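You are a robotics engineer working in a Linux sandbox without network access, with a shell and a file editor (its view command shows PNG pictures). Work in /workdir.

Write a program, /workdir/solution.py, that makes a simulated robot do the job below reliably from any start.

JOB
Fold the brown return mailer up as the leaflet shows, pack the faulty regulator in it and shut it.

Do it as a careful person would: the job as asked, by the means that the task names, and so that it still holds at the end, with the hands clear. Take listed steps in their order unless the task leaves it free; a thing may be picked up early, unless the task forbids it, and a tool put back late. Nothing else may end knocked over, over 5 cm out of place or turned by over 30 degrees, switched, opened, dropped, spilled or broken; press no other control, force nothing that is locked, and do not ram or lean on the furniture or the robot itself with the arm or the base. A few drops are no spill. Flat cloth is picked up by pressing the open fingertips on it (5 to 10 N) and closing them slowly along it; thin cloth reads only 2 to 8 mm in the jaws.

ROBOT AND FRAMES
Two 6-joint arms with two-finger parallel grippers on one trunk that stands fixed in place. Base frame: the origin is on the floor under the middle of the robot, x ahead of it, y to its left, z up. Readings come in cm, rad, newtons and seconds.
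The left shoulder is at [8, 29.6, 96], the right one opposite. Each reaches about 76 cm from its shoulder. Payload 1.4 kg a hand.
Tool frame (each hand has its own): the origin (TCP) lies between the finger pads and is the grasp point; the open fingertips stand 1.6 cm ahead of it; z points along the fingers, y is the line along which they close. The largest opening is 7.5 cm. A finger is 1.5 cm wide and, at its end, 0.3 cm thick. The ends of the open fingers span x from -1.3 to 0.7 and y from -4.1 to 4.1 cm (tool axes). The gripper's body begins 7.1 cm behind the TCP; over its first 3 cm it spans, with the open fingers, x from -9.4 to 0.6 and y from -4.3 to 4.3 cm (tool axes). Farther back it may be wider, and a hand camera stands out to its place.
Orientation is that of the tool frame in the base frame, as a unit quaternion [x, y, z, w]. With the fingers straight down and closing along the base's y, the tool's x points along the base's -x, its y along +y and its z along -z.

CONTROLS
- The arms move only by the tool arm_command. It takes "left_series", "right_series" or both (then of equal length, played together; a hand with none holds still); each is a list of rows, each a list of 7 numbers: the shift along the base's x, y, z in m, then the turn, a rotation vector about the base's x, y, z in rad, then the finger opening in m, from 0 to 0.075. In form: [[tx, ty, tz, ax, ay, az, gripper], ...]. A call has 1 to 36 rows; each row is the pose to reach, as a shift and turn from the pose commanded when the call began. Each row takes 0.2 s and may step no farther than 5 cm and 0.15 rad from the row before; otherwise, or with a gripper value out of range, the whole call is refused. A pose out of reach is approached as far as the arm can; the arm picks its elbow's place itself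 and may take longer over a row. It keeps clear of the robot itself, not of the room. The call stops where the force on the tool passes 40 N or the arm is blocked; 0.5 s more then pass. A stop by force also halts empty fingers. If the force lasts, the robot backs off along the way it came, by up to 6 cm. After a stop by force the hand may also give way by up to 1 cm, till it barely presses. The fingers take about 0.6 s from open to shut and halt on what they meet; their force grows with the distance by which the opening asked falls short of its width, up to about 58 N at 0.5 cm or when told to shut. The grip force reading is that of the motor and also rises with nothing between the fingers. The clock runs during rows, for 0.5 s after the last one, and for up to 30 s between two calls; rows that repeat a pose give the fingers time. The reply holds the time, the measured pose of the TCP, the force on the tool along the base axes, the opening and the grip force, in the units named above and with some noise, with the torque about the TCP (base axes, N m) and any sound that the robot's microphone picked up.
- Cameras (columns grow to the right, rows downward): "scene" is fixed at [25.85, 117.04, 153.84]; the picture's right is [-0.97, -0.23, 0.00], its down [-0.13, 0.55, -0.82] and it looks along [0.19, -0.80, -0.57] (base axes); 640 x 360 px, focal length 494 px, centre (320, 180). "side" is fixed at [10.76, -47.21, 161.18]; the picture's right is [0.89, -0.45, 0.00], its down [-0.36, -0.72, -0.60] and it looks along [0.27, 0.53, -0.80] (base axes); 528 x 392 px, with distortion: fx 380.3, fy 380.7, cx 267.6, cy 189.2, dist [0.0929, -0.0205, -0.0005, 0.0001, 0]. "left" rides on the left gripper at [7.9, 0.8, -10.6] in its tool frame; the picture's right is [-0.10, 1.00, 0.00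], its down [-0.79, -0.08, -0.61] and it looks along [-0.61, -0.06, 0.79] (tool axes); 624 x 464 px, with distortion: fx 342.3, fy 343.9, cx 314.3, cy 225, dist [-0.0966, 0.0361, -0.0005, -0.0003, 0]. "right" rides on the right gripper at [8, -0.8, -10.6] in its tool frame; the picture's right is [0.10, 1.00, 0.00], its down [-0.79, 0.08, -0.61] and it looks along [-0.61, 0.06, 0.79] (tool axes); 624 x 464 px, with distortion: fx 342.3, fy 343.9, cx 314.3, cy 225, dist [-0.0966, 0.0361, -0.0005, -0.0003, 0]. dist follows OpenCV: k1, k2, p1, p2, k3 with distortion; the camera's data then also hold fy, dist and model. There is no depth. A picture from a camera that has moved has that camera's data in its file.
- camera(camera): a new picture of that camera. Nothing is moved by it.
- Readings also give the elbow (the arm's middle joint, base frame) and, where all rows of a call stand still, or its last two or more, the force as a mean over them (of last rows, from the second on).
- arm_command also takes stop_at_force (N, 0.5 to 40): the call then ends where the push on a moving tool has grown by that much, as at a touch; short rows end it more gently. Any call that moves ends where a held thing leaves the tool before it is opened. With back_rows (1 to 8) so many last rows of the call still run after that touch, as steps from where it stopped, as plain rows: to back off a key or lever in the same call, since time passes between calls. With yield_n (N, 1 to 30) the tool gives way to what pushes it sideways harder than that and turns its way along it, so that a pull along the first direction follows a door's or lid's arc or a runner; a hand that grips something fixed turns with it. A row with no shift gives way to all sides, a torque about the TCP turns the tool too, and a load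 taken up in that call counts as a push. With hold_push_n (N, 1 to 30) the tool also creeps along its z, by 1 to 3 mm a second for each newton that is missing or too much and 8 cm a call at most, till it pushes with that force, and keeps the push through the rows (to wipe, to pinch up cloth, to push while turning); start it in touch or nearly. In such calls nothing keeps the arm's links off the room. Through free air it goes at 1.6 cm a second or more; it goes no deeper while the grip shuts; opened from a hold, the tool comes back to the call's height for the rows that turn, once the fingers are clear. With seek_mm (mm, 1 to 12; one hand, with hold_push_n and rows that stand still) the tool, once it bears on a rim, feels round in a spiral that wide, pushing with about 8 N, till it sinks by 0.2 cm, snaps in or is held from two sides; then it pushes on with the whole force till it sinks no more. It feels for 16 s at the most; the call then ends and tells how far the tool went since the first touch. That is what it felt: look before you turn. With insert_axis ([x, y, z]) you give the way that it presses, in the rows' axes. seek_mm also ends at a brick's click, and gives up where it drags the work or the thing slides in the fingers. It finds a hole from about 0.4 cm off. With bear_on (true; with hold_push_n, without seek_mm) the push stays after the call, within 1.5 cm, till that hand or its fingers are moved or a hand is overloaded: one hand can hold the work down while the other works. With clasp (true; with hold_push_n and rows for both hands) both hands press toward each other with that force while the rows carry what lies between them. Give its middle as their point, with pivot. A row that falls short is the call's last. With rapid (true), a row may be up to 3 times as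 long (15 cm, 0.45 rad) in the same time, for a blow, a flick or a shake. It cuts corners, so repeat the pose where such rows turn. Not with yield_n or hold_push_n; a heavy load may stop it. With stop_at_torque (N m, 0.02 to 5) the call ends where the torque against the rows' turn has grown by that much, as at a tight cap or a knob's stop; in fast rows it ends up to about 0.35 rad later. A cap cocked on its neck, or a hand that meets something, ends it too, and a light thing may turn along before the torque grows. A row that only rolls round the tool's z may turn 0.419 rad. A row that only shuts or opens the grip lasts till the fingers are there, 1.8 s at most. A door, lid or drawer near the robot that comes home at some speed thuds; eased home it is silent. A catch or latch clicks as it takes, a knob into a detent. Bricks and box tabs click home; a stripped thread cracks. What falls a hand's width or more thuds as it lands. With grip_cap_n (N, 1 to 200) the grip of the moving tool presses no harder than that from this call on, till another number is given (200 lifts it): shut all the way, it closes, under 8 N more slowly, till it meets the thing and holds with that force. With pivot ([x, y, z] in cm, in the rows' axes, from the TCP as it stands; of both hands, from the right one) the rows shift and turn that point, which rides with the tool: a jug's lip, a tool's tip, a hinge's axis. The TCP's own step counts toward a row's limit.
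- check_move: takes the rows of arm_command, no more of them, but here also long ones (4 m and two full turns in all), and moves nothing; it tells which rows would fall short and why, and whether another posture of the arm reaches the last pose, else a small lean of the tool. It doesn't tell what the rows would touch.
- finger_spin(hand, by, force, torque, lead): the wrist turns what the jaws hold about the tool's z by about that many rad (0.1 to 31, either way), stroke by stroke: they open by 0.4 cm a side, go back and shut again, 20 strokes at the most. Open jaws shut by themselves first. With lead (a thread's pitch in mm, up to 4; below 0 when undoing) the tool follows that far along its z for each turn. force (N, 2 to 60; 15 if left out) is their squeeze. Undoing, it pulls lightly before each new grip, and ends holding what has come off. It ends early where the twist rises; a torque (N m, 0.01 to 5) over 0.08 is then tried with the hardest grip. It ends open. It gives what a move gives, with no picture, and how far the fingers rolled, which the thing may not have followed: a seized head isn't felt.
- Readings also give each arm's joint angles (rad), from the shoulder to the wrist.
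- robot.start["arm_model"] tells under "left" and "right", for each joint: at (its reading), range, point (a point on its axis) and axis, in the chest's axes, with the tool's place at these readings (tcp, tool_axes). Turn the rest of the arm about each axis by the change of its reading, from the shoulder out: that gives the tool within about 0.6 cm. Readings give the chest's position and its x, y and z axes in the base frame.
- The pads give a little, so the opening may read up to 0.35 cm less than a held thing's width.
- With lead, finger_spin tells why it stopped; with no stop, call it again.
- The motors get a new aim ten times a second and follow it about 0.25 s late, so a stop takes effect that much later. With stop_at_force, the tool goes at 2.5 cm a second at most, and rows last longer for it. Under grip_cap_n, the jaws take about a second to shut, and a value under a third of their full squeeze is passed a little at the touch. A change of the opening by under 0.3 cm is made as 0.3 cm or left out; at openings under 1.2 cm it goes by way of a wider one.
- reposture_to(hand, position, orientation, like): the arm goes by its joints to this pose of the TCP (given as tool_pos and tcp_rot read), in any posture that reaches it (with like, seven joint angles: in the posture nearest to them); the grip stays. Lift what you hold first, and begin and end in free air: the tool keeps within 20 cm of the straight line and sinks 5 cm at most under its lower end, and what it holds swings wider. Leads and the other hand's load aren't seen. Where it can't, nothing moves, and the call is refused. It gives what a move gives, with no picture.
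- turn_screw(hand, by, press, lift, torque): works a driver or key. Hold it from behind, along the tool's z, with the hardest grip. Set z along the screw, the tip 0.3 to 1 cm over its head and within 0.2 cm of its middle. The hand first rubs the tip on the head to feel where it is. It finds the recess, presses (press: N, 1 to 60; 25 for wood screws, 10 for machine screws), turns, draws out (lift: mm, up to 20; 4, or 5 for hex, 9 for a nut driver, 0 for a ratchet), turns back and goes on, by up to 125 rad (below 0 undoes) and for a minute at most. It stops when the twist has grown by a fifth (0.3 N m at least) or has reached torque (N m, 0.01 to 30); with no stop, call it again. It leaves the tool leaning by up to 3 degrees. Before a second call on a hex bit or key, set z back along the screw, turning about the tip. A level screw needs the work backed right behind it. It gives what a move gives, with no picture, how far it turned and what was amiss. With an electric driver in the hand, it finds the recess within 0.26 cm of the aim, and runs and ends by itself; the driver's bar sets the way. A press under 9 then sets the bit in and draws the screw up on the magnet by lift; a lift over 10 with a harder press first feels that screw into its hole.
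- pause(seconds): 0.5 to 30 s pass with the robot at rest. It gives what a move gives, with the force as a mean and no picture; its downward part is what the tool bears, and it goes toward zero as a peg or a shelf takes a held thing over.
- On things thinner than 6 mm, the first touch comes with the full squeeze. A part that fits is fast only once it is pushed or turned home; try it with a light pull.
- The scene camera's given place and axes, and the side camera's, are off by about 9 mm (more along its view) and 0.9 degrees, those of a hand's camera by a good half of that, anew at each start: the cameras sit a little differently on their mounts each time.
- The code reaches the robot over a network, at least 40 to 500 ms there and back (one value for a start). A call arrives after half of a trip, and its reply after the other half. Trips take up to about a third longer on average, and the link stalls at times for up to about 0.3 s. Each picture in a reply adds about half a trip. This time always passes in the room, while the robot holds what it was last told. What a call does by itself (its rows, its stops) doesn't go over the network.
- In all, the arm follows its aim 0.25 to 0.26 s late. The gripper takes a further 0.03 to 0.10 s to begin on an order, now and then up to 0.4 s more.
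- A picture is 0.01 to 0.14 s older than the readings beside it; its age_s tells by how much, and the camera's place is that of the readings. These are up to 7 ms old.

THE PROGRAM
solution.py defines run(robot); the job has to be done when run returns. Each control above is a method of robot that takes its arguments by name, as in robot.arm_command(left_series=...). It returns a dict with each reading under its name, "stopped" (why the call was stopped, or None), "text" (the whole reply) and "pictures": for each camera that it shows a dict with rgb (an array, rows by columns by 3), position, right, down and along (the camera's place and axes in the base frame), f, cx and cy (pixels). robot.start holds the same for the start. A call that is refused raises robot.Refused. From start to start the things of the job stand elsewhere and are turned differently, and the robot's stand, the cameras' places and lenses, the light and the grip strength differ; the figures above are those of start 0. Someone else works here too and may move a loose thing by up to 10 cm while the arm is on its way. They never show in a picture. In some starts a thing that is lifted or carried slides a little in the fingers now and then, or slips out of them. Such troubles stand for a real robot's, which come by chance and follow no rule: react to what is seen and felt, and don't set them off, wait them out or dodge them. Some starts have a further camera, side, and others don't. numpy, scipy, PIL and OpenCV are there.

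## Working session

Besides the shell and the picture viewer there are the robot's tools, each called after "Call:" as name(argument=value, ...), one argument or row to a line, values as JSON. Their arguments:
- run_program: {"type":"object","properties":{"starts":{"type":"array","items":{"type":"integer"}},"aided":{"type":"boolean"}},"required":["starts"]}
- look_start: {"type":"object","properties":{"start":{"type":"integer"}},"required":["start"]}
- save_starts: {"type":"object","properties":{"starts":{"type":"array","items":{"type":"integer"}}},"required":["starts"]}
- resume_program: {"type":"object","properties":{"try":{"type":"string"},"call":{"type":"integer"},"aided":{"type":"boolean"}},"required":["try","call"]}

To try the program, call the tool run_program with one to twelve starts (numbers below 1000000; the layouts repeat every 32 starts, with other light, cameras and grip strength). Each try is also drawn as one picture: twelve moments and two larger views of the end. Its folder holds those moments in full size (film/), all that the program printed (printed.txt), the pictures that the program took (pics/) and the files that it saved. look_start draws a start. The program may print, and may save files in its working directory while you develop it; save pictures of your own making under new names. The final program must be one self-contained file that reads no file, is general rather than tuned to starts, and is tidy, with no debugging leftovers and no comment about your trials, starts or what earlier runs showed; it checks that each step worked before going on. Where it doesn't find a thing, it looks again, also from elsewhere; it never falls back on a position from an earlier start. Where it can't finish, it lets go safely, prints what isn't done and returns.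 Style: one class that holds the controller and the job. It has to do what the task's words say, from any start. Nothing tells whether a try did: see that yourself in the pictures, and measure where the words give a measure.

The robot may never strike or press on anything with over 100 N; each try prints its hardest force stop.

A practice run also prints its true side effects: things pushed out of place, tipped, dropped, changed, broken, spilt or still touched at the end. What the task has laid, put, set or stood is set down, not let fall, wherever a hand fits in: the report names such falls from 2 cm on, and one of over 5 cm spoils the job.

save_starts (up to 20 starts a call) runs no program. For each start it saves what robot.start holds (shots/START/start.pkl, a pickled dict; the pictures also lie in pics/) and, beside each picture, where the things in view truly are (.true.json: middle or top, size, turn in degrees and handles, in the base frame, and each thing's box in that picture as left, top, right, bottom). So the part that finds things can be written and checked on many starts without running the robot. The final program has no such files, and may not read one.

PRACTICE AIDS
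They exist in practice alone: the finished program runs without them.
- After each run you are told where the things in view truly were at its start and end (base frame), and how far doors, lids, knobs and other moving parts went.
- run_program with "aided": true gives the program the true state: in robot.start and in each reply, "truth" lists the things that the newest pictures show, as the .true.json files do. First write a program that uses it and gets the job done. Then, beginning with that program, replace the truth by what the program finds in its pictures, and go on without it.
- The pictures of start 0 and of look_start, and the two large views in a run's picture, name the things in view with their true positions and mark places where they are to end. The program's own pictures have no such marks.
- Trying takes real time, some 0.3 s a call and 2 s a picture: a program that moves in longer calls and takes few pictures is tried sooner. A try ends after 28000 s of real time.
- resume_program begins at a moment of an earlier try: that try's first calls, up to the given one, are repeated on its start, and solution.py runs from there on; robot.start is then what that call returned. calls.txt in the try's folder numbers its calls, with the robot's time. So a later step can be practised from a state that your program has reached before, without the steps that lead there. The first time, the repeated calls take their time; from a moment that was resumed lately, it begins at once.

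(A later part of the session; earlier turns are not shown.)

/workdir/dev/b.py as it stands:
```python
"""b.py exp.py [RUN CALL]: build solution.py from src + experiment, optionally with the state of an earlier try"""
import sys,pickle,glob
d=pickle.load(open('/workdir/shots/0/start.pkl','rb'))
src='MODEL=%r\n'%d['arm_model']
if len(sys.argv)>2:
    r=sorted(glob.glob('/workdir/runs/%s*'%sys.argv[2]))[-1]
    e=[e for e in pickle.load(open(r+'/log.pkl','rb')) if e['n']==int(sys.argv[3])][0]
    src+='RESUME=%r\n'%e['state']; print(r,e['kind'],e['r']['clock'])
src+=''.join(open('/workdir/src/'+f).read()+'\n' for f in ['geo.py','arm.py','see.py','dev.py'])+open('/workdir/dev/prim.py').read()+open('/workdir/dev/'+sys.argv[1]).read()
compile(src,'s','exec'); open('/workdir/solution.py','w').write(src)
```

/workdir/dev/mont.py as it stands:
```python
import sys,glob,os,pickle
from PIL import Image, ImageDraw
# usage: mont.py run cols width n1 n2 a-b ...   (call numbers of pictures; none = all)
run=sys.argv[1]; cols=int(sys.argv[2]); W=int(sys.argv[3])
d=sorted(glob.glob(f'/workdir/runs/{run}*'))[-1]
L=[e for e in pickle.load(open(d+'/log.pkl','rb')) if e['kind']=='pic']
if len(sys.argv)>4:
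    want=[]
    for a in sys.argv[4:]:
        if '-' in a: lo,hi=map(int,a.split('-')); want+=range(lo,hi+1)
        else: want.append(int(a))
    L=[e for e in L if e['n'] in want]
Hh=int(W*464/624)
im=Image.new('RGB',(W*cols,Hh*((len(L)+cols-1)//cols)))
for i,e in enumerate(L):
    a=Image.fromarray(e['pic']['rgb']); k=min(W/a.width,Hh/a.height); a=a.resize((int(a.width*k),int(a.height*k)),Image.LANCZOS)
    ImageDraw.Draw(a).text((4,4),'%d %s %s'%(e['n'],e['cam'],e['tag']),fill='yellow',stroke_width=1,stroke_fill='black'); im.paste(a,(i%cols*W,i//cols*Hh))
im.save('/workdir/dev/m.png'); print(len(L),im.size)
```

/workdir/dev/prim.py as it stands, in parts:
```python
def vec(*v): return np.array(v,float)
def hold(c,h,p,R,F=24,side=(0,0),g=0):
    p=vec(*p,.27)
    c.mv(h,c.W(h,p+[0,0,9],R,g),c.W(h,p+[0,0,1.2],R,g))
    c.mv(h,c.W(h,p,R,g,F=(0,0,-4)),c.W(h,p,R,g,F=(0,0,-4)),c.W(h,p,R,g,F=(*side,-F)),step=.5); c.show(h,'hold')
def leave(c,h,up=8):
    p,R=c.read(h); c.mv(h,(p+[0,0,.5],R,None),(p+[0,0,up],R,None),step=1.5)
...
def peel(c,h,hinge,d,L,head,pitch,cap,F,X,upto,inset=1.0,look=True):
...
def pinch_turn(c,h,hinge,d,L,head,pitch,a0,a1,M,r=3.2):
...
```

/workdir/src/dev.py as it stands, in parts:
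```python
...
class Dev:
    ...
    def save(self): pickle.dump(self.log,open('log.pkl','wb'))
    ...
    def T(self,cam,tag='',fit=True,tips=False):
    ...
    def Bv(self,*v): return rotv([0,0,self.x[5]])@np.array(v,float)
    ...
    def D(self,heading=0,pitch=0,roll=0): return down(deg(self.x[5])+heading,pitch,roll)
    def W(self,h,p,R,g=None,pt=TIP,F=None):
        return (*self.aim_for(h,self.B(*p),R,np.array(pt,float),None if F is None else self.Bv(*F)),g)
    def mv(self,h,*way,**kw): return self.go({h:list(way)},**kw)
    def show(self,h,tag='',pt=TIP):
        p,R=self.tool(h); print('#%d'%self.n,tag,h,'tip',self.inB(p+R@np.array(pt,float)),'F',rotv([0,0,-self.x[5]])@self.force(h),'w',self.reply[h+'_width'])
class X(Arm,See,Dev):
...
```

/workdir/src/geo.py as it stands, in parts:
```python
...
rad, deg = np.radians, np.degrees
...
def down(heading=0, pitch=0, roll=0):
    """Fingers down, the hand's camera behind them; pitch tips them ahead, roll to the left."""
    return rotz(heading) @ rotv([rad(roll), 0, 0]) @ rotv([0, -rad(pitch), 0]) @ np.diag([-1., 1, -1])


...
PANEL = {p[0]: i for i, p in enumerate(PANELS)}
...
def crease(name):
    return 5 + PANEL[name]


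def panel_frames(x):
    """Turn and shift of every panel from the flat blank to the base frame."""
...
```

Call:
resume_program(
  try="012_start21",
  call=17,
  aided=true,
)

```text
start 21: the program ran to its end; ended at 59 s after 22 calls; force stops 0; side effects: none; picture: runs/020_start21/film.png
truly, at the start (base frame, cm): brown return mailer middle [44.0, 16.5, 74.1], turned -2.0 degrees; faulty regulator middle [47.3, -27.8, 76.0], turned 5.0 degrees; brown return mailer inside top [44.0, 16.9, 74.3], turned -2.0 degrees; brown return mailer left front ear middle [32.3, 8.6, 74.1], turned to -0.0 degrees (shut 90.0, open 0.0); brown return mailer front wall middle [43.8, 8.2, 74.1], turned to 0.0 degrees (shut 90.0, open 0.0); brown return mailer left lid wing middle [34.3, 33.3, 74.1], turned to 0.0 degrees (shut 90.0, open 0.0); regulator tray middle [46.9, -27.8, 74.7], turned 5.0 degrees; brown return mailer left outer wall middle [32.0, 16.8, 74.1], turned to -0.0 degrees (shut 90.0, open 0.0); brown return mailer left wall top middle [29.0, 16.9, 74.1], turned to 0.0 degrees (shut 90.0, open 0.0); brown return mailer tuck flap middle [44.6, 40.7, 74.1], turned to -0.0 degrees (shut 90.0, open 0.0); brown return mailer left inner wall middle [26.1, 17.0, 74.1], turned to 0.0 degrees (shut 90.0, open 0.0); brown return mailer left back ear middle [32.8, 25.0, 74.1], turned to 0.0 degrees (shut 90.0, open 0.0); brown return mailer right front ear middle [55.2, 8.0, 74.1], turned to -0.0 degrees (shut 90.0, open 0.0); brown return mailer lid middle [44.4, 32.9, 74.1], turned to -0.0 degrees (shut 90.0, open 0.0); brown return mailer back wall middle [44.2, 24.8, 74.1], turned to -0.0 degrees (shut 90.0, open 0.0); brown return mailer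 right outer wall middle [56.0, 16.2, 74.1], turned to -0.0 degrees (shut 90.0, open 0.0)
truly, at the end (base frame, cm): brown return mailer middle [43.9, 16.6, 74.2], turned -2.0 degrees; faulty regulator middle [47.3, -27.8, 76.0], turned 5.0 degrees; brown return mailer inside top [44.0, 17.0, 74.3], turned -2.0 degrees; brown return mailer front wall middle [43.7, 8.5, 75.1], turned to 20.3 degrees (shut 90.0, open 0.0); brown return mailer left front ear middle [32.3, 8.9, 75.0], turned to 0.0 degrees (shut 90.0, open 0.0); brown return mailer left outer wall middle [31.9, 16.9, 74.2], turned to 0.8 degrees (shut 90.0, open 0.0); brown return mailer left wall top middle [29.0, 17.0, 74.2], turned to -0.0 degrees (shut 90.0, open 0.0); brown return mailer back wall middle [44.2, 24.9, 74.2], turned to -0.0 degrees (shut 90.0, open 0.0); brown return mailer right front ear middle [55.2, 8.3, 75.0], turned to 0.0 degrees (shut 90.0, open 0.0); brown return mailer left inner wall middle [26.0, 17.1, 74.3], turned to -0.0 degrees (shut 90.0, open 0.0); brown return mailer left back ear middle [32.7, 25.1, 74.2], turned to 0.0 degrees (shut 90.0, open 0.0); brown return mailer right outer wall middle [55.9, 16.3, 74.2], turned to 0.0 degrees (shut 90.0, open 0.0); brown return mailer right wall top middle [58.9, 16.2, 74.2], turned to -0.0 degrees (shut 90.0, open 0.0); regulator tray middle [46.9, -27.8, 74.7], turned 5.0 degrees; brown return mailer right back ear middle [55.6, 24.4, 74.2], turned to 0.1 degrees (shut 90.0, open 0.0); brown return mailer lid middle [44.4, 33.0, 74.2], turned to 0.0 degrees (shut 90.0, open 0.0)
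truly, parts that move: brown return mailer left front ear turns from 90 (shut) to 0 (open) degrees: -0 at the start, -0 to -0 on the way, 0 at the end; brown return mailer front wall turns from 90 (shut) to 0 (open) degrees: 0 at the start, 0 to 20.3 on the way, 20.3 at the end; brown return mailer left lid wing turns from 90 (shut) to 0 (open) degrees: 0 at the start, 0 to 0 on the way, 0 at the end; brown return mailer left outer wall turns from 90 (shut) to 0 (open) degrees: -0 at the start, -0 to 1 on the way, 0.8 at the end; brown return mailer left wall top turns from 90 (shut) to 0 (open) degrees: 0 at the start, 0 to 0 on the way, -0 at the end; brown return mailer tuck flap turns from 90 (shut) to 0 (open) degrees: -0 at the start, -0 to -0 on the way, -0 at the end; brown return mailer left inner wall turns from 90 (shut) to 0 (open) degrees: 0 at the start, 0 to 0 on the way, -0 at the end; brown return mailer left back ear turns from 90 (shut) to 0 (open) degrees: 0 at the start, 0 to 0 on the way, 0 at the end
#19  left [44.   16.5  74.1  -1.72  0.  ] {} n 103 moved [0.02 0.23 0.04]
#20 down left tip [-3.83 -4.59 -0.07] F [ 1.81 -0.45 24.2 ] w 7.18
#21 squeeze left tip [-3.79 -5.04 -0.05] F [-2.12  0.54 23.6 ] w 6.22
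grip 9.8
#23 top left [44.  16.5 74.1 -1.5  0. ] {'front': 20.3, 'outerL': 1.0} 
#23 top left tip [-3.73 -4.02 -0.7 ] F [-0.41 -3.51 14.4 ] w 4.76
#25 set left [43.9  16.6  74.2  -1.72  0.  ] {'front': 20.3} n 91 moved [-0.1   0.09 -0.11]
  #26 None ['left hand out of reach, approached as far as the arm can: row 9 (row 9: the arm would meet the other arm; short by 1.0 cm and 0.157 rad)']
#27  left [43.9  16.6  74.2  -1.72  0.  ] {'front': 20.3} n 131 moved [0.24 0.1  0.05]
  #28 None ['left hand out of reach, approached as far as the arm can: row 5 (row 5: the arm would meet the other arm; short by 0.8 cm and 0.035 rad)']
#29 in left [43.9  16.6  74.2  -1.72  0.  ] {'front': 20.3} 
#31 shut left [43.9  16.6  74.2  -1.72  0.  ] {'front': 20.3} 
#33 turn left [43.9  16.6  74.2  -1.72  0.  ] {'front': 20.3} 
#33  left tip [-3.59 -4.98  3.33] F [ 3.57 -2.39 -1.9 ] w 0.0
[0.05, -0.02, 0.07]
#35 turn left [43.9  16.6  74.2  -1.72  0.  ] {'front': 20.3} 
#35  left tip [-3.36 -2.25  1.42] F [-3.05 -1.69  3.7 ] w 0.0
[0.09, -0.03, 0.04]
#37 back left [43.9  16.6  74.2  -1.72  0.  ] {'front': 20.3} 
#39 set left [43.9  16.6  74.2  -1.72  0.  ] {'front': 20.3} n 145 moved [-0.14  0.18 -0.12]
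```

```bash
cd /workdir; cat > dev/f9.py <<'E'
def run(robot):
    c=X(robot)
    try:
        c.mv('right',(vec(30,-45,98),down(-20,0),7.5))
        pinch_turn(c,'left',(-3.5,-5.645),(0,-1),5.3,0,20,20.3,148,.3)
    finally: c.save()
E
python3 dev/b.py f9.py 020 25
```

```text
/workdir/runs/020_start21 pic 41.5
```

Call:
resume_program(
  try="020_start21",
  call=25,
  aided=true,
)

```text
start 21: the program ran to its end; ended at 61 s after 15 calls; force stops 0; side effects: none; picture: runs/021_start21/film.png
truly, at the start (base frame, cm): brown return mailer middle [44.0, 16.5, 74.1], turned -2.0 degrees; faulty regulator middle [47.3, -27.8, 76.0], turned 5.0 degrees; brown return mailer inside top [44.0, 16.9, 74.3], turned -2.0 degrees; brown return mailer left front ear middle [32.3, 8.6, 74.1], turned to -0.0 degrees (shut 90.0, open 0.0); brown return mailer front wall middle [43.8, 8.2, 74.1], turned to 0.0 degrees (shut 90.0, open 0.0); brown return mailer left lid wing middle [34.3, 33.3, 74.1], turned to 0.0 degrees (shut 90.0, open 0.0); regulator tray middle [46.9, -27.8, 74.7], turned 5.0 degrees; brown return mailer left outer wall middle [32.0, 16.8, 74.1], turned to -0.0 degrees (shut 90.0, open 0.0); brown return mailer left wall top middle [29.0, 16.9, 74.1], turned to 0.0 degrees (shut 90.0, open 0.0); brown return mailer tuck flap middle [44.6, 40.7, 74.1], turned to -0.0 degrees (shut 90.0, open 0.0); brown return mailer left inner wall middle [26.1, 17.0, 74.1], turned to 0.0 degrees (shut 90.0, open 0.0); brown return mailer left back ear middle [32.8, 25.0, 74.1], turned to 0.0 degrees (shut 90.0, open 0.0); brown return mailer right front ear middle [55.2, 8.0, 74.1], turned to -0.0 degrees (shut 90.0, open 0.0); brown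 return mailer lid middle [44.4, 32.9, 74.1], turned to -0.0 degrees (shut 90.0, open 0.0); brown return mailer back wall middle [44.2, 24.8, 74.1], turned to -0.0 degrees (shut 90.0, open 0.0); brown return mailer right outer wall middle [56.0, 16.2, 74.1], turned to -0.0 degrees (shut 90.0, open 0.0)
truly, at the end (base frame, cm): brown return mailer middle [44.3, 19.0, 74.2], turned -1.0 degrees; faulty regulator middle [47.3, -27.8, 76.0], turned 5.0 degrees; brown return mailer inside top [44.3, 19.4, 74.3], turned -1.0 degrees; brown return mailer front wall middle [44.1, 12.6, 76.7], turned to 73.1 degrees (shut 90.0, open 0.0); brown return mailer left front ear middle [32.7, 12.9, 76.6], turned to -1.0 degrees (shut 90.0, open 0.0); brown return mailer left outer wall middle [32.3, 19.3, 74.2], turned to 0.0 degrees (shut 90.0, open 0.0); brown return mailer left wall top middle [29.3, 19.4, 74.2], turned to 0.0 degrees (shut 90.0, open 0.0); brown return mailer right front ear middle [55.6, 12.3, 76.6], turned to -1.0 degrees (shut 90.0, open 0.0); brown return mailer back wall middle [44.5, 27.3, 74.1], turned to 0.2 degrees (shut 90.0, open 0.0); brown return mailer left inner wall middle [26.4, 19.5, 74.2], turned to 0.0 degrees (shut 90.0, open 0.0); brown return mailer left back ear middle [33.0, 27.5, 74.2], turned to 0.3 degrees (shut 90.0, open 0.0); brown return mailer right outer wall middle [56.3, 18.7, 74.2], turned to 0.2 degrees (shut 90.0, open 0.0); brown return mailer right wall top middle [59.3, 18.7, 74.2], turned to -0.0 degrees (shut 90.0, open 0.0); brown return mailer right back ear middle [55.9, 26.9, 74.2], turned to 0.2 degrees (shut 90.0, open 0.0); brown return mailer right inner wall middle [62.2, 18.6, 74.2], turned to 0.0 degrees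 (shut 90.0, open 0.0); brown return mailer lid middle [44.7, 35.5, 74.2], turned to 0.2 degrees (shut 90.0, open 0.0)
truly, parts that move: brown return mailer left front ear turns from 90 (shut) to 0 (open) degrees: -0 at the start, -6 to -0 on the way, -1 at the end; brown return mailer front wall turns from 90 (shut) to 0 (open) degrees: 0 at the start, 0 to 140.9 on the way, 73.1 at the end; brown return mailer left lid wing turns from 90 (shut) to 0 (open) degrees: 0 at the start, 0 to 0.2 on the way, 0.2 at the end; brown return mailer left outer wall turns from 90 (shut) to 0 (open) degrees: -0 at the start, -0 to 1 on the way, 0 at the end; brown return mailer left wall top turns from 90 (shut) to 0 (open) degrees: 0 at the start, 0 to 0 on the way, 0 at the end; brown return mailer tuck flap turns from 90 (shut) to 0 (open) degrees: -0 at the start, -0 to -0 on the way, -0 at the end; brown return mailer left inner wall turns from 90 (shut) to 0 (open) degrees: 0 at the start, 0 to 0 on the way, 0 at the end; brown return mailer left back ear turns from 90 (shut) to 0 (open) degrees: 0 at the start, 0 to 0.3 on the way, 0.3 at the end
  #27 None ['left hand out of reach, approached as far as the arm can: row 10 (row 10: joint 4 at its end (1 is at the shoulder); short by 0.9 cm and 0.14 rad)']
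#28  left [43.9  16.6  74.2  -1.72  0.  ] {'front': 20.3} n 125 moved [0.22 0.07 0.13]
#30 in left [43.9  16.6  74.2  -1.72  0.  ] {'front': 20.3} 
#32 shut left [44.1  17.2  74.2  -1.72  0.  ] {'front': 39.5} 
#34 turn left [44.1  18.2  74.1  -1.72  0.  ] {'front': 91.7} 
#34  left tip [-3.37 -5.59  3.68] F [ 4.48 -2.67 -0.8 ] w 0.26
[0.19, 0.03, -0.01]
#36 turn left [44.3 18.7 74.3 -1.   2. ] {'front': 140.9, 'frontearL': -6.0, 'back': 2.0, 'frontearR': -6.0} 
#36  left tip [-3.62 -2.64  2.19] F [-1.83  1.67  9.4 ] w 0.3
[0.74, 0.03, 0.1]
#38 back left [44.3 19.  74.3 -1.   1. ] {'front': 85.7, 'frontearL': -1.0, 'frontearR': -1.0} 
#40 set left [44.3  19.   74.2  -1.15  0.  ] {'front': 73.1, 'frontearL': -1.0, 'frontearR': -1.0} n 158 moved [-0.1   0.07 -0.04]
```

```bash
cd /workdir
cat >> dev/prim.py <<'E'
def PL(c,panel,p,**ang):
    "blank-frame place of a panel point for given crease angles"
    x=c.x.copy(); x[:6]=0; x[2]=.135
    for k,v in ang.items(): x[crease(k)]=rad(v)
    R,t=panel_frames(x); return R[PANEL[panel]]@vec(*p)+t[PANEL[panel]]
def rel(c,h,d,R=None,g=None):
    p,R0=c.aim[h]; return (p+c.Bv(*d),R,g)
E
cat > dev/f10.py <<'E'
def run(robot):
    c=X(robot); h='left'
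    try:
        an=peel(c,h,(-3,21.92),(0,1),4.7,0,12,12,26,4,48)
        hold(c,'right',(-13.5,-1.5),c.D(50,25),20)
        R=c.D(0,15,-45); e=PL(c,'tuck',(-3,26.6,-.135))
        c.mv(h,c.W(h,e+[0,3,4],R,0),c.W(h,e+[0,1.2,0],R,0)); c.T(h)
        way=[c.W(h,(-3,e[1]-.3,.5),R,0)]
        for a in np.arange(6,126,7):
            R=c.D(0,15,np.interp(a,[50,125],[-45,-10]))
            way.append(c.W(h,PL(c,'tuck',(-3,np.interp(a,[0,40],[25.3,24]),-.5),back=a,lid=min(a,10),tuck=an['tuck']+2),R,0))
        c.mv(h,*way[:9]); c.T(h,fit=False); c.mv(h,*way[9:]); c.T(h,fit=False); c.T('scene')
        c.mv(h,*way[::-1][:12]); c.T(h,fit=False); c.T('scene')
    finally: c.save()
E
python3 dev/b.py f10.py 021 40
```

```text
/workdir/runs/021_start21 pic 60.7
```

Call:
resume_program(
  try="021_start21",
  call=40,
  aided=true,
)

```text
start 21: the program ran to its end; ended at 98 s after 20 calls; force stops 1, the hardest at 53 N; side effects: rp mailer flap is still touched; rp mailer left side is still touched; rp mailer left dust is still touched; picture: runs/022_start21/film.png
truly, at the start (base frame, cm): brown return mailer middle [44.0, 16.5, 74.1], turned -2.0 degrees; faulty regulator middle [47.3, -27.8, 76.0], turned 5.0 degrees; brown return mailer inside top [44.0, 16.9, 74.3], turned -2.0 degrees; brown return mailer left front ear middle [32.3, 8.6, 74.1], turned to -0.0 degrees (shut 90.0, open 0.0); brown return mailer front wall middle [43.8, 8.2, 74.1], turned to 0.0 degrees (shut 90.0, open 0.0); brown return mailer left lid wing middle [34.3, 33.3, 74.1], turned to 0.0 degrees (shut 90.0, open 0.0); regulator tray middle [46.9, -27.8, 74.7], turned 5.0 degrees; brown return mailer left outer wall middle [32.0, 16.8, 74.1], turned to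 -0.0 degrees (shut 90.0, open 0.0); brown return mailer left wall top middle [29.0, 16.9, 74.1], turned to 0.0 degrees (shut 90.0, open 0.0); brown return mailer tuck flap middle [44.6, 40.7, 74.1], turned to -0.0 degrees (shut 90.0, open 0.0); brown return mailer left inner wall middle [26.1, 17.0, 74.1], turned to 0.0 degrees (shut 90.0, open 0.0); brown return mailer left back ear middle [32.8, 25.0, 74.1], turned to 0.0 degrees (shut 90.0, open 0.0); brown return mailer right front ear middle [55.2, 8.0, 74.1], turned to -0.0 degrees (shut 90.0, open 0.0); brown return mailer lid middle [44.4, 32.9, 74.1], turned to -0.0 degrees (shut 90.0, open 0.0); brown return mailer back wall middle [44.2, 24.8, 74.1], turned to -0.0 degrees (shut 90.0, open 0.0); brown return mailer right outer wall middle [56.0, 16.2, 74.1], turned to -0.0 degrees (shut 90.0, open 0.0)
truly, at the end (base frame, cm): brown return mailer middle [44.3, 18.4, 74.1], turned -3.0 degrees; faulty regulator middle [47.3, -27.8, 76.0], turned 5.0 degrees; brown return mailer inside top [44.3, 18.8, 74.3], turned -3.0 degrees; brown return mailer left wall top middle [29.4, 19.2, 74.2], turned to 1.3 degrees (shut 90.0, open 0.0); brown return mailer left outer wall middle [32.3, 19.1, 74.1], turned to -0.0 degrees (shut 90.0, open 0.0); brown return mailer tuck flap middle [44.2, 17.1, 90.7], turned to 33.9 degrees (shut 90.0, open 0.0); brown return mailer left inner wall middle [26.4, 19.4, 74.2], turned to -0.0 degrees (shut 90.0, open 0.0); brown return mailer left front ear middle [32.5, 12.6, 76.5], turned to -1.0 degrees (shut 90.0, open 0.0); brown return mailer left back ear middle [33.2, 24.3, 76.6], turned to 0.3 degrees (shut 90.0, open 0.0); brown return mailer lid middle [44.5, 21.2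, 84.5], turned to 16.2 degrees (shut 90.0, open 0.0); brown return mailer left lid wing middle [34.5, 22.3, 84.8], turned to -21.2 degrees (shut 90.0, open 0.0); brown return mailer front wall middle [44.0, 12.0, 76.7], turned to 72.6 degrees (shut 90.0, open 0.0); brown return mailer back wall middle [44.6, 23.7, 76.8], turned to 97.1 degrees (shut 90.0, open 0.0); brown return mailer right lid wing middle [54.6, 20.6, 84.6], turned to 0.3 degrees (shut 90.0, open 0.0); brown return mailer right back ear middle [56.1, 23.1, 76.6], turned to 0.2 degrees (shut 90.0, open 0.0); brown return mailer right front ear middle [55.4, 11.3, 76.5], turned to -0.9 degrees (shut 90.0, open 0.0)
truly, parts that move: brown return mailer left front ear turns from 90 (shut) to 0 (open) degrees: -0 at the start, -6 to -0 on the way, -1 at the end; brown return mailer front wall turns from 90 (shut) to 0 (open) degrees: 0 at the start, 0 to 140.9 on the way, 72.6 at the end; brown return mailer left lid wing turns from 90 (shut) to 0 (open) degrees: 0 at the start, -21.2 to 0.2 on the way, -21.2 at the end; brown return mailer left outer wall turns from 90 (shut) to 0 (open) degrees: -0 at the start, -0.2 to 0.8 on the way, -0 at the end; brown return mailer left wall top turns from 90 (shut) to 0 (open) degrees: 0 at the start, 0 to 1.4 on the way, 1.3 at the end; brown return mailer tuck flap turns from 90 (shut) to 0 (open) degrees: -0 at the start, -0 to 51 on the way, 33.9 at the end; brown return mailer left inner wall turns from 90 (shut) to 0 (open) degrees: 0 at the start, 0 to 0 on the way, -0 at the end; brown return mailer left back ear turns from 90 (shut) to 0 (open) degrees: 0 at the start, 0 to 0.3 on the way, 0.3 at the end
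#42  left [44.3  19.   74.2  -1.15  0.  ] {'front': 73.1} n 100 moved [ 0.12 -0.61  0.26]
#43 down left tip [-3.52 20.84  0.04] F [-0.45  2.19 23.7 ] w 6.64
#44 squeeze left tip [-3.52 21.18  0.05] F [-0.61  0.49 23.9 ] w 5.57
grip 15.5
#46 top left [44.3  18.7  74.2  -1.15  0.  ] {'tuck': 51.0, 'front': 72.7} 
#46 top left tip [-3.45 21.03 -0.48] F [-0.6   4.99 13.4 ] w 4.27
#48 set left [44.3  18.5  74.2  -1.15  0.  ] {'tuck': 22.6, 'front': 72.7} n 76 moved [ 0.02 -0.27 -0.03]
#50 hold right tip [-13.87  -2.02   0.08] F [-1.88 -1.04 26.1 ] w 0.0
#52  left [44.3  18.5  74.2  -1.15  0.  ] {'topL': 1.3, 'frontearL': -1.0, 'tuck': 22.6, 'front': 72.7, 'frontearR': -1.0} n 122 moved [ 0.3  -0.14  0.41]
#54  left [44.3  18.4  74.2  -1.72  0.  ] {'topL': 1.4, 'tuck': 32.5, 'frontearL': -1.0, 'lid': 16.5, 'front': 72.7, 'back': 46.3, 'frontearR': -1.0} 
  #55 stopped in row 9 (right hand): the force on the tool passed its limit at 53 N (the readings are from after the stop) (forearm on the other arm); the commanded pose is now the measured one ['left hand out of reach, approached as far as the arm can: row 9 (row 9: the arm would meet the other arm; short by 1.0 cm and 0.017 rad)', 'the right forearm leant on something, up to 32 N', 'hardest press of base, trunk or arm so far: 31 N', 'stopped in row 9 (right hand): the force on the tool passed its limit at 53 N (the readings are from after the stop) (forearm on the other arm); the commanded pose is now the measured one']
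#56  left [44.3  18.4  74.1  -3.43  0.  ] {'topL': 1.3, 'tuck': 33.9, 'frontearL': -1.0, 'lid': 16.2, 'wingL': -21.0, 'front': 72.6, 'back': 97.1} 
#57  scene [44.3  18.4  74.1  -3.43  0.  ] {'topL': 1.3, 'tuck': 33.9, 'frontearL': -1.0, 'lid': 16.2, 'wingL': -21.1, 'front': 72.6, 'back': 97.1} 
  #58 None ['left hand out of reach, approached as far as the arm can: row 1 (row 1: the arm would meet the other arm; short by 2.2 cm and 0.035 rad)', 'hardest press of base, trunk or arm so far: 31 N']
#59  left [44.3  18.4  74.1  -3.43  0.  ] {'topL': 1.3, 'tuck': 33.9, 'frontearL': -1.0, 'lid': 16.2, 'wingL': -21.2, 'front': 72.6, 'back': 97.1} 
#60  scene [44.3  18.4  74.1  -3.43  0.  ] {'topL': 1.3, 'tuck': 33.9, 'frontearL': -1.0, 'lid': 16.2, 'wingL': -21.2, 'front': 72.6, 'back': 97.1}
```

```bash
cd /workdir; python3 dev/mont.py 022 3 500 52 54 57; ls runs/022_start21/film | head -30; python3 -c "
from PIL import Image; im=Image.open('/workdir/runs/022_start21/film.png'); print(im.size)"
```

```text
3 (1500, 371)
00_41s.png
01_47s.png
02_54s.png
03_59s.png
04_64s.png
05_73s.png
06_85s.png
07_91s.png
08_97s.png
09_97s.png
10_98s.png
11_98s.png
(1280, 1000)
```

View /workdir/runs/022_start21/film.png

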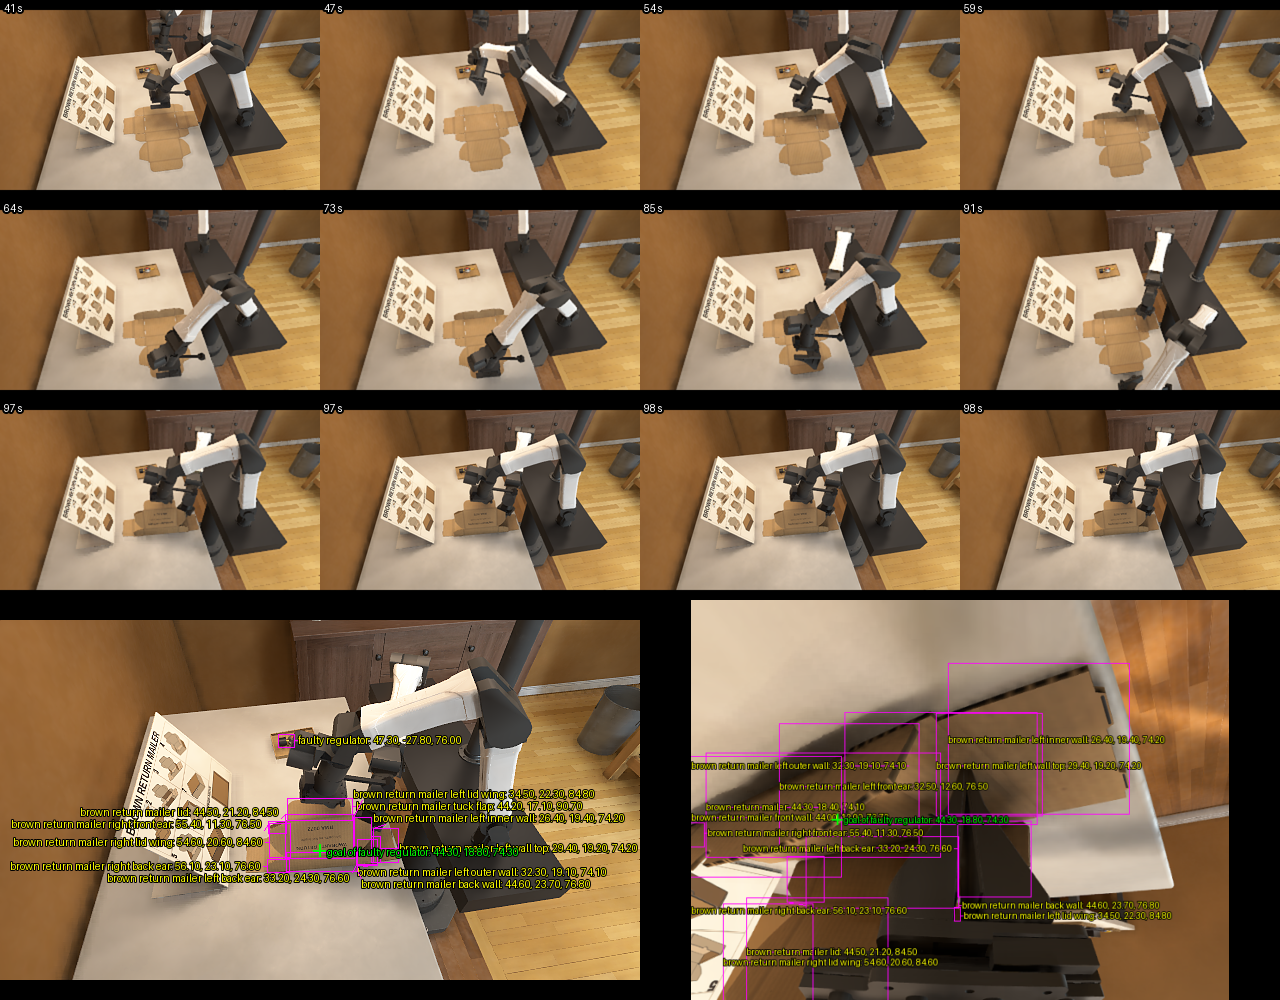

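```bash
cd /workdir
cat > dev/f10.py <<'E'
def run(robot):
    c=X(robot); h='left'
    try:
        R=c.D(0,15,-45); e=PL(c,'tuck',(-3,26.6,-.135))
        c.mv(h,c.W(h,e+[0,3,4],R,0),c.W(h,e+[0,1.2,0],R,0)); c.T(h)
        k='right'; at=vec(-1,-4.4,.27); R0=c.D(15,25,22)
        c.mv(k,c.W(k,at+[0,1,10],R0,0),c.W(k,at+[0,.5,1.2],R0,0)); c.T(k,fit=False)
        c.mv(k,c.W(k,at,R0,0,F=(0,0,-4)),c.W(k,at,R0,0,F=(0,0,-4)),c.W(k,at,R0,0,F=(0,0,-10)),c.W(k,at,c.D(0,18,56),0,F=(0,1,-15)),step=.7); c.show(k); c.T(k,fit=False)
        way=[c.W(h,(-3,e[1]-.3,.5),R,0)]
        for a in np.arange(6,148,5):
            R=c.D(0,15,np.interp(a,[50,70,110,146],[-45,-55,-50,-35]))
            y=5.645+np.interp(a,[0,40,65,115],[19.6,18.3,18,4.5]); pan='tuck' if y>21.92 else 'lid' if y>10.965 else 'back'
            way.append(c.W(h,PL(c,pan,(-3,y,-.5),back=a,lid=min(a,np.interp(y,[11,24],[0,12])),tuck=24),R,0))
        for w in (way[:14],way[14:23],way[23:]):
            c.mv(h,*w); c.T(h,fit=False); c.show(h); c.T('scene')
        c.mv(h,*[c.W(h,PL(c,'back',(-3,10.2,-.5),back=a),c.D(0,15,-55),0) for a in (125,105,85,65,55)]); c.T(h,fit=False)
        c.mv(h,rel(c,h,(0,8,4)))
        c.mv(k,c.W(k,at,R0,0,F=(0,0,-8)),c.W(k,at+[0,.5,1.2],R0,0),c.W(k,at+[0,1,10],R0,0),c.W(k,at+[-6,-12,16],R0,7.5)); c.T(k,fit=False); c.T('scene')
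    finally: c.save()
E
python3 dev/b.py f10.py 022 48
```

```text
/workdir/runs/022_start21 pic 78.9
```

Call:
resume_program(
  try="022_start21",
  call=48,
  aided=true,
)

```text
start 21: the program ran to its end; ended at 108 s after 21 calls; force stops 0; side effects: none; picture: runs/023_start21/film.png
truly, at the start (base frame, cm): brown return mailer middle [44.0, 16.5, 74.1], turned -2.0 degrees; faulty regulator middle [47.3, -27.8, 76.0], turned 5.0 degrees; brown return mailer inside top [44.0, 16.9, 74.3], turned -2.0 degrees; brown return mailer left front ear middle [32.3, 8.6, 74.1], turned to -0.0 degrees (shut 90.0, open 0.0); brown return mailer front wall middle [43.8, 8.2, 74.1], turned to 0.0 degrees (shut 90.0, open 0.0); brown return mailer left lid wing middle [34.3, 33.3, 74.1], turned to 0.0 degrees (shut 90.0, open 0.0); regulator tray middle [46.9, -27.8, 74.7], turned 5.0 degrees; brown return mailer left outer wall middle [32.0, 16.8, 74.1], turned to -0.0 degrees (shut 90.0, open 0.0); brown return mailer left wall top middle [29.0, 16.9, 74.1], turned to 0.0 degrees (shut 90.0, open 0.0); brown return mailer tuck flap middle [44.6, 40.7, 74.1], turned to -0.0 degrees (shut 90.0, open 0.0); brown return mailer left inner wall middle [26.1, 17.0, 74.1], turned to 0.0 degrees (shut 90.0, open 0.0); brown return mailer left back ear middle [32.8, 25.0, 74.1], turned to 0.0 degrees (shut 90.0, open 0.0); brown return mailer right front ear middle [55.2, 8.0, 74.1], turned to -0.0 degrees (shut 90.0, open 0.0); brown return mailer lid middle [44.4, 32.9, 74.1], turned to -0.0 degrees (shut 90.0, open 0.0); brown return mailer back wall middle [44.2, 24.8, 74.1], turned to -0.0 degrees (shut 90.0, open 0.0); brown return mailer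 right outer wall middle [56.0, 16.2, 74.1], turned to -0.0 degrees (shut 90.0, open 0.0)
truly, at the end (base frame, cm): brown return mailer middle [44.3, 18.4, 74.1], turned -2.0 degrees; faulty regulator middle [47.3, -27.8, 76.0], turned 5.0 degrees; brown return mailer inside top [44.3, 18.8, 74.3], turned -2.0 degrees; brown return mailer lid middle [44.6, 28.2, 84.1], turned to 2.9 degrees (shut 90.0, open 0.0); brown return mailer tuck flap middle [44.6, 30.1, 91.5], turned to 23.6 degrees (shut 90.0, open 0.0); brown return mailer left lid wing middle [34.4, 28.5, 84.2], turned to 0.2 degrees (shut 90.0, open 0.0); brown return mailer back wall middle [44.5, 25.1, 76.6], turned to 65.8 degrees (shut 90.0, open 0.0); brown return mailer right lid wing middle [54.7, 28.0, 84.2], turned to 0.3 degrees (shut 90.0, open 0.0); brown return mailer left back ear middle [33.0, 25.5, 76.4], turned to -1.2 degrees (shut 90.0, open 0.0); brown return mailer left front ear middle [32.6, 11.1, 75.7], turned to -1.0 degrees (shut 90.0, open 0.0); brown return mailer right back ear middle [55.9, 24.8, 76.4], turned to -1.2 degrees (shut 90.0, open 0.0); brown return mailer front wall middle [44.1, 10.7, 75.8], turned to 38.3 degrees (shut 90.0, open 0.0); brown return mailer left outer wall middle [32.3, 18.8, 74.2], turned to 0.1 degrees (shut 90.0, open 0.0); brown return mailer left wall top middle [29.3, 18.8, 74.2], turned to 0.0 degrees (shut 90.0, open 0.0); brown return mailer right outer wall middle [56.3, 18.1, 74.2], turned to 0.2 degrees (shut 90.0, open 0.0); brown return mailer left inner wall middle [26.4, 18.9, 74.2], turned to -0.0 degrees (shut 90.0, open 0.0)
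truly, parts that move: brown return mailer left front ear turns from 90 (shut) to 0 (open) degrees: -0 at the start, -1 to -0 on the way, -1 at the end; brown return mailer front wall turns from 90 (shut) to 0 (open) degrees: 0 at the start, 0 to 73.1 on the way, 38.3 at the end; brown return mailer left lid wing turns from 90 (shut) to 0 (open) degrees: 0 at the start, 0 to 0.2 on the way, 0.2 at the end; brown return mailer left outer wall turns from 90 (shut) to 0 (open) degrees: -0 at the start, -0 to 2.2 on the way, 0.1 at the end; brown return mailer left wall top turns from 90 (shut) to 0 (open) degrees: 0 at the start, 0 to 0 on the way, 0 at the end; brown return mailer tuck flap turns from 90 (shut) to 0 (open) degrees: -0 at the start, -0 to 51 on the way, 23.6 at the end; brown return mailer left inner wall turns from 90 (shut) to 0 (open) degrees: 0 at the start, 0 to 0 on the way, -0 at the end; brown return mailer left back ear turns from 90 (shut) to 0 (open) degrees: 0 at the start, -2.8 to 0.3 on the way, -1.2 at the end
#50  left [44.3  18.5  74.2  -1.15  0.  ] {'tuck': 22.6} n 122 moved [ 0.25 -0.14  0.35]
#52  right [44.3  18.5  74.2  -1.15  0.  ] {'front': 67.9, 'tuck': 22.6, 'frontearL': -1.0, 'frontearR': -1.0} 
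#53  right tip [-1.37 -4.41 -0.05] F [ 1.09  0.32 12.1 ] w 0.0
#54  right [44.3  18.6  74.1  -1.15  0.  ] {'front': 17.7, 'tuck': 22.6, 'frontearL': -1.0, 'frontearR': -1.0} 
#56  left [44.3 18.4 74.9 -2.   8. ] {'front': 26.9, 'tuck': 23.9, 'lid': 14.8, 'frontearL': -1.0, 'outerL': 2.2, 'back': 53.1, 'frontearR': -1.0, 'outerR': 2.1} 
#56  left tip [-3.35 11.08 17.25] F [3.27 6.72 1.  ] w 0.0
#57  scene [44.3 18.4 74.9 -2.   8. ] {'front': 26.9, 'tuck': 23.9, 'lid': 14.8, 'frontearL': -1.0, 'outerL': 2.2, 'back': 53.2, 'frontearR': -1.0, 'outerR': 2.1} 
#59  left [44.3  18.5  74.2  -1.72  0.  ] {'front': 17.7, 'back': 100.8, 'lid': 3.4, 'frontearL': -1.0, 'outerL': 1.0, 'tuck': 23.6, 'outerR': 1.0} 
#59  left tip [-3.03  4.73  5.66] F [-4.23  0.77  1.9 ] w 0.0
#60  scene [44.3  18.5  74.2  -1.72  0.  ] {'front': 17.7, 'back': 100.8, 'lid': 3.4, 'frontearL': -1.0, 'outerL': 1.0, 'tuck': 23.6, 'outerR': 1.0} 
#62  left [44.3  18.5  74.1  -1.72  0.  ] {'front': 17.3, 'back': 136.0, 'lid': 3.3, 'backearL': -2.6, 'frontearL': -1.0, 'tuck': 23.6, 'backearR': -2.6} 
#62  left tip [-3.1   2.5   3.49] F [4.16 4.73 1.2 ] w 0.0
#63  scene [44.3  18.5  74.1  -1.72  0.  ] {'front': 17.3, 'back': 136.0, 'lid': 3.3, 'backearL': -2.8, 'frontearL': -1.0, 'tuck': 23.6, 'backearR': -2.8} 
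#65  left [44.3  18.5  74.1  -1.72  0.  ] {'front': 17.3, 'back': 66.2, 'lid': 2.9, 'backearL': -1.2, 'frontearL': -1.0, 'tuck': 23.6, 'backearR': -1.2} 
#68  right [44.3  18.4  74.1  -1.72  0.  ] {'lid': 2.9, 'tuck': 23.6, 'back': 65.8, 'backearL': -1.2, 'frontearL': -1.0, 'backearR': -1.2, 'front': 38.3} 
#69  scene [44.3  18.4  74.1  -1.72  0.  ] {'lid': 2.9, 'tuck': 23.6, 'back': 65.8, 'backearL': -1.2, 'frontearL': -1.0, 'backearR': -1.2, 'front': 38.3}
```

```bash
cd /workdir
cat >> dev/prim.py <<'E'
def pinch_move(c,h,goal,a,x=-2.5,pitch=15):
    P=lambda r,g:c.W(h,PL(c,'front',(x,-5.645-r,0),front=a),c.D(0,pitch,90-a),g)
    c.mv(h,P(13,4),P(7,4)); c.T(h); c.mv(h,P(2.5,4),P(2.5,0),P(2.5,0),P(2.5,0),step=1.5)
    x0=c.x.copy(); way=[]
    for s in np.r_[0,np.linspace(0,1,14),1]:
        c.x[[0,1,5]]=x0[[0,1,5]]+s*(vec(goal[0],goal[1],rad(goal[2]))-x0[[0,1,5]])
        p,R,g=P(2.5,0); way.append((p+[0,0,1 if 0<len(way)<15 else 0],R,g))
    c.mv(h,*way,step=2,turn=.08); c.mv(h,P(2.5,4),P(2.5,4),P(2.5,4),P(13,4)); c.T(h)
E
cat > dev/f10.py <<'E'
def run(robot):
    c=X(robot); h='left'
    try:
        R=c.D(0,15,-45); e=PL(c,'tuck',(-3,26.6,-.135))
        c.mv(h,c.W(h,e+[0,3,4],R,0),c.W(h,e+[0,1.2,0],R,0)); c.T(h)
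        k='right'; at=vec(-1,-4,.27); R0=c.D(15,25,22)
        c.mv(k,c.W(k,at+[0,1,10],R0,0),c.W(k,at+[0,.5,1.2],R0,0))
        c.mv(k,c.W(k,at,R0,0,F=(0,0,-4)),c.W(k,at,R0,0,F=(0,0,-4)),c.W(k,at,R0,0,F=(0,0,-10)),c.W(k,at,c.D(0,18,57),0,F=(0,2,-18)),step=.7); c.show(k)
        way=[c.W(h,(-3,e[1]-.3,.5),R,0)]
        for a in np.arange(6,153,5):
            R=c.D(0,15,np.interp(a,[50,70,110,146],[-45,-55,-50,-30]))
            y=5.645+np.interp(a,[0,40,65,115],[19.6,18.3,18,4.7]); pan='tuck' if y>21.92 else 'lid' if y>10.965 else 'back'
            F=np.interp(a,[60,115,150],[0,4,8])*vec(0,-np.sin(rad(a)),np.cos(rad(a)))
            way.append(c.W(h,PL(c,pan,(-3,y,-.5),back=a,lid=min(a,np.interp(y,[11,24],[0,12])),tuck=24),R,0,F=F))
        c.mv(h,*way); c.T(h,fit=False); c.show(h); c.T('scene')
        c.mv(h,*[c.W(h,PL(c,'back',(-3,10.2,-.5),back=a),c.D(0,15,-55),0) for a in (125,105,85,65,60)])
        c.mv(h,rel(c,h,(0,8,4)),rel(c,h,(-12,8,24)),c.W(h,(-10,0,24),c.D(0,30)))
        c.mv(k,c.W(k,at,R0,0,F=(0,0,-8)),c.W(k,at+[0,.5,1.2],R0,0),c.W(k,at+[0,1,10],R0,0),c.W(k,(2,-16,10),c.D(0,15,45),0)); an=c.T(k)
        hold(c,h,(-5,1.5),c.D(0,30,-8),20)
        way=[]
        for a in np.r_[an['front']-14,np.arange(an['front']-10,153,6)]:
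            F=np.interp(a,[50,90,150],[0,4,8])*vec(0,np.sin(rad(a)),np.cos(rad(a)))
            way.append(c.W(k,PL(c,'front',(2.5,-5.645-(7 if not way else 4.4),-.5),front=a),c.D(0,15,np.interp(a,[90,150],[48,35])),0,F=F))
        c.mv(k,*way); c.T(k,fit=False); c.T('scene')
        c.mv(k,*way[::-1][:-2],rel(c,k,(0,-18,12)),(vec(30,-45,98),down(-20,0),7.5)); leave(c,h,10); an=c.T(h,fit=False)
        pinch_move(c,h,(42,17,-90),an['front']); c.T('scene')
    finally: c.save()
E
python3 dev/b.py f10.py 022 48
```

```text
/workdir/runs/022_start21 pic 78.9
```

Call:
resume_program(
  try="022_start21",
  call=48,
  aided=true,
)

```text
start 21: the program ran to its end; ended at 140 s after 27 calls; force stops 0; side effects: none; picture: runs/024_start21/film.png
truly, at the start (base frame, cm): brown return mailer middle [44.0, 16.5, 74.1], turned -2.0 degrees; faulty regulator middle [47.3, -27.8, 76.0], turned 5.0 degrees; brown return mailer inside top [44.0, 16.9, 74.3], turned -2.0 degrees; brown return mailer left front ear middle [32.3, 8.6, 74.1], turned to -0.0 degrees (shut 90.0, open 0.0); brown return mailer front wall middle [43.8, 8.2, 74.1], turned to 0.0 degrees (shut 90.0, open 0.0); brown return mailer left lid wing middle [34.3, 33.3, 74.1], turned to 0.0 degrees (shut 90.0, open 0.0); regulator tray middle [46.9, -27.8, 74.7], turned 5.0 degrees; brown return mailer left outer wall middle [32.0, 16.8, 74.1], turned to -0.0 degrees (shut 90.0, open 0.0); brown return mailer left wall top middle [29.0, 16.9, 74.1], turned to 0.0 degrees (shut 90.0, open 0.0); brown return mailer tuck flap middle [44.6, 40.7, 74.1], turned to -0.0 degrees (shut 90.0, open 0.0); brown return mailer left inner wall middle [26.1, 17.0, 74.1], turned to 0.0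 degrees (shut 90.0, open 0.0); brown return mailer left back ear middle [32.8, 25.0, 74.1], turned to 0.0 degrees (shut 90.0, open 0.0); brown return mailer right front ear middle [55.2, 8.0, 74.1], turned to -0.0 degrees (shut 90.0, open 0.0); brown return mailer lid middle [44.4, 32.9, 74.1], turned to -0.0 degrees (shut 90.0, open 0.0); brown return mailer back wall middle [44.2, 24.8, 74.1], turned to -0.0 degrees (shut 90.0, open 0.0); brown return mailer right outer wall middle [56.0, 16.2, 74.1], turned to -0.0 degrees (shut 90.0, open 0.0)
truly, at the end (base frame, cm): brown return mailer middle [45.3, 22.0, 74.1], turned -32.0 degrees; faulty regulator middle [47.3, -27.8, 76.0], turned 5.0 degrees; brown return mailer inside top [45.5, 22.3, 74.3], turned -32.0 degrees; brown return mailer left front ear middle [31.5, 21.8, 75.8], turned to 0.2 degrees (shut 90.0, open 0.0); brown return mailer front wall middle [41.2, 15.6, 75.9], turned to 41.3 degrees (shut 90.0, open 0.0); brown return mailer left outer wall middle [35.1, 28.4, 74.2], turned to 0.0 degrees (shut 90.0, open 0.0); brown return mailer left wall top middle [32.6, 30.0, 74.2], turned to -0.0 degrees (shut 90.0, open 0.0); brown return mailer left inner wall middle [30.1, 31.6, 74.2], turned to -0.0 degrees (shut 90.0, open 0.0); brown return mailer left back ear middle [39.3, 33.9, 76.4], turned to -4.6 degrees (shut 90.0, open 0.0); brown return mailer back wall middle [48.9, 27.7, 76.6], turned to 65.6 degrees (shut 90.0, open 0.0); brown return mailer left lid wing middle [42.1, 35.9, 84.1], turned to 0.2 degrees (shut 90.0, open 0.0); brown return mailer right front ear middle [50.9, 9.4, 75.8], turned to -0.9 degrees (shut 90.0, open 0.0); brown return mailer lid middle [50.7, 30.5,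 84.0], turned to 0.7 degrees (shut 90.0, open 0.0); brown return mailer right outer wall middle [55.4, 15.5, 74.2], turned to 0.3 degrees (shut 90.0, open 0.0); brown return mailer right back ear middle [58.6, 21.6, 76.4], turned to -4.6 degrees (shut 90.0, open 0.0); brown return mailer right wall top middle [57.9, 13.9, 74.2], turned to -0.0 degrees (shut 90.0, open 0.0)
truly, parts that move: brown return mailer left front ear turns from 90 (shut) to 0 (open) degrees: -0 at the start, -1 to 0.2 on the way, 0.2 at the end; brown return mailer front wall turns from 90 (shut) to 0 (open) degrees: 0 at the start, 0 to 72.7 on the way, 41.3 at the end; brown return mailer left lid wing turns from 90 (shut) to 0 (open) degrees: 0 at the start, 0 to 0.2 on the way, 0.2 at the end; brown return mailer left outer wall turns from 90 (shut) to 0 (open) degrees: -0 at the start, -0 to 0.3 on the way, 0 at the end; brown return mailer left wall top turns from 90 (shut) to 0 (open) degrees: 0 at the start, 0 to 0 on the way, -0 at the end; brown return mailer tuck flap turns from 90 (shut) to 0 (open) degrees: -0 at the start, -0 to 23.9 on the way, 23.9 at the end; brown return mailer left inner wall turns from 90 (shut) to 0 (open) degrees: 0 at the start, 0 to 0 on the way, -0 at the end; brown return mailer left back ear turns from 90 (shut) to 0 (open) degrees: 0 at the start, -16.4 to 0.3 on the way, -4.6 at the end
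#50  left [44.3  18.5  74.2  -1.15  0.  ] {'tuck': 22.6} n 122 moved [ 0.24 -0.13  0.33]
#52  right tip [-1.37 -4.09 -0.13] F [ 1.99  0.93 12.9 ] w 0.0
#54  left [44.3  18.4  74.1  -1.72  0.  ] {'front': 16.7, 'back': 142.5, 'lid': 1.6, 'backearL': -15.5, 'tuck': 23.8, 'frontearL': -1.0, 'backearR': -15.5} 
#54  left tip [-3.4   1.52  3.54] F [-0.83  4.38 11.3 ] w 0.0
#55  scene [44.3  18.4  74.1  -1.72  0.  ] {'front': 16.7, 'back': 142.6, 'lid': 1.6, 'backearL': -16.4, 'tuck': 23.8, 'frontearL': -1.0, 'backearR': -16.4} 
  #57 None ['left hand out of reach, approached as far as the arm can: row 9 (row 9: joint 4 at its end (1 is at the shoulder); short by 0.8 cm and 0.0 rad)']
#59  right [44.2  18.3  74.1  -1.72  0.  ] {'front': 37.4, 'tuck': 23.3, 'frontearL': -1.0, 'lid': 1.0, 'backearL': -4.6, 'back': 70.2} n 71 moved [-0.07 -0.01  0.01]
#61 hold left tip [-5.99  1.77 -0.06] F [-7.14  1.29 31.3 ] w 0.0
#63  right [47.   16.8  74.1  -6.34  0.  ] {'backearL': -4.6, 'front': 53.9, 'back': 68.3, 'frontearL': -1.0, 'lid': 1.0, 'backearR': -4.6} 
#64  scene [47.   16.8  74.1  -6.34  0.  ] {'backearL': -4.6, 'front': 53.9, 'back': 68.3, 'frontearL': -1.0, 'lid': 1.0, 'backearR': -4.6} 
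#68  left [46.9  16.8  74.1  -6.34  0.  ] {'backearL': -4.6, 'lid': 1.0, 'back': 68.3, 'tuck': 23.9, 'front': 37.4, 'backearR': -4.6} 
  #69 None ['left hand out of reach, approached as far as the arm can: row 8 (row 8: joint 4 at its end (1 is at the shoulder); short by 1.8 cm and 0.087 rad)']
#70  left [46.9  16.8  74.1  -6.34  0.  ] {'front': 37.4, 'back': 68.3, 'backearL': -4.6, 'lid': 1.0, 'backearR': -4.6} n 104 moved [ 0.08  0.22 -0.04]
  #71 None ['left hand out of reach, approached as far as the arm can: row 6 (row 6: joint 4 at its end (1 is at the shoulder); short by 0.6 cm and 0.017 rad)']
  #72 None ['left hand out of reach, approached as far as the arm can: row 1 (row 1: joint 4 at its end (1 is at the shoulder); short by 0.3 cm and 0.035 rad)']
  #73 None ["left hand out of reach, approached as far as the arm can: row 12 (row 12: the arm would meet the robot's body; short by 0.9 cm and 0.087 rad)"]
#74  left [ 45.3  22.   74.1 -32.5   0. ] {'front': 41.3, 'backearL': -4.6, 'back': 65.6, 'backearR': -4.6} n 114 moved [ 0.14  0.35 -0.05]
#75  scene [ 45.3  22.   74.1 -32.5   0. ] {'front': 41.3, 'backearL': -4.6, 'back': 65.6, 'backearR': -4.6}
```

```bash
cd /workdir; python3 dev/mont.py 024 3 520 54 55 59 63 64 68
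```

```text
6 (1560, 772)
```

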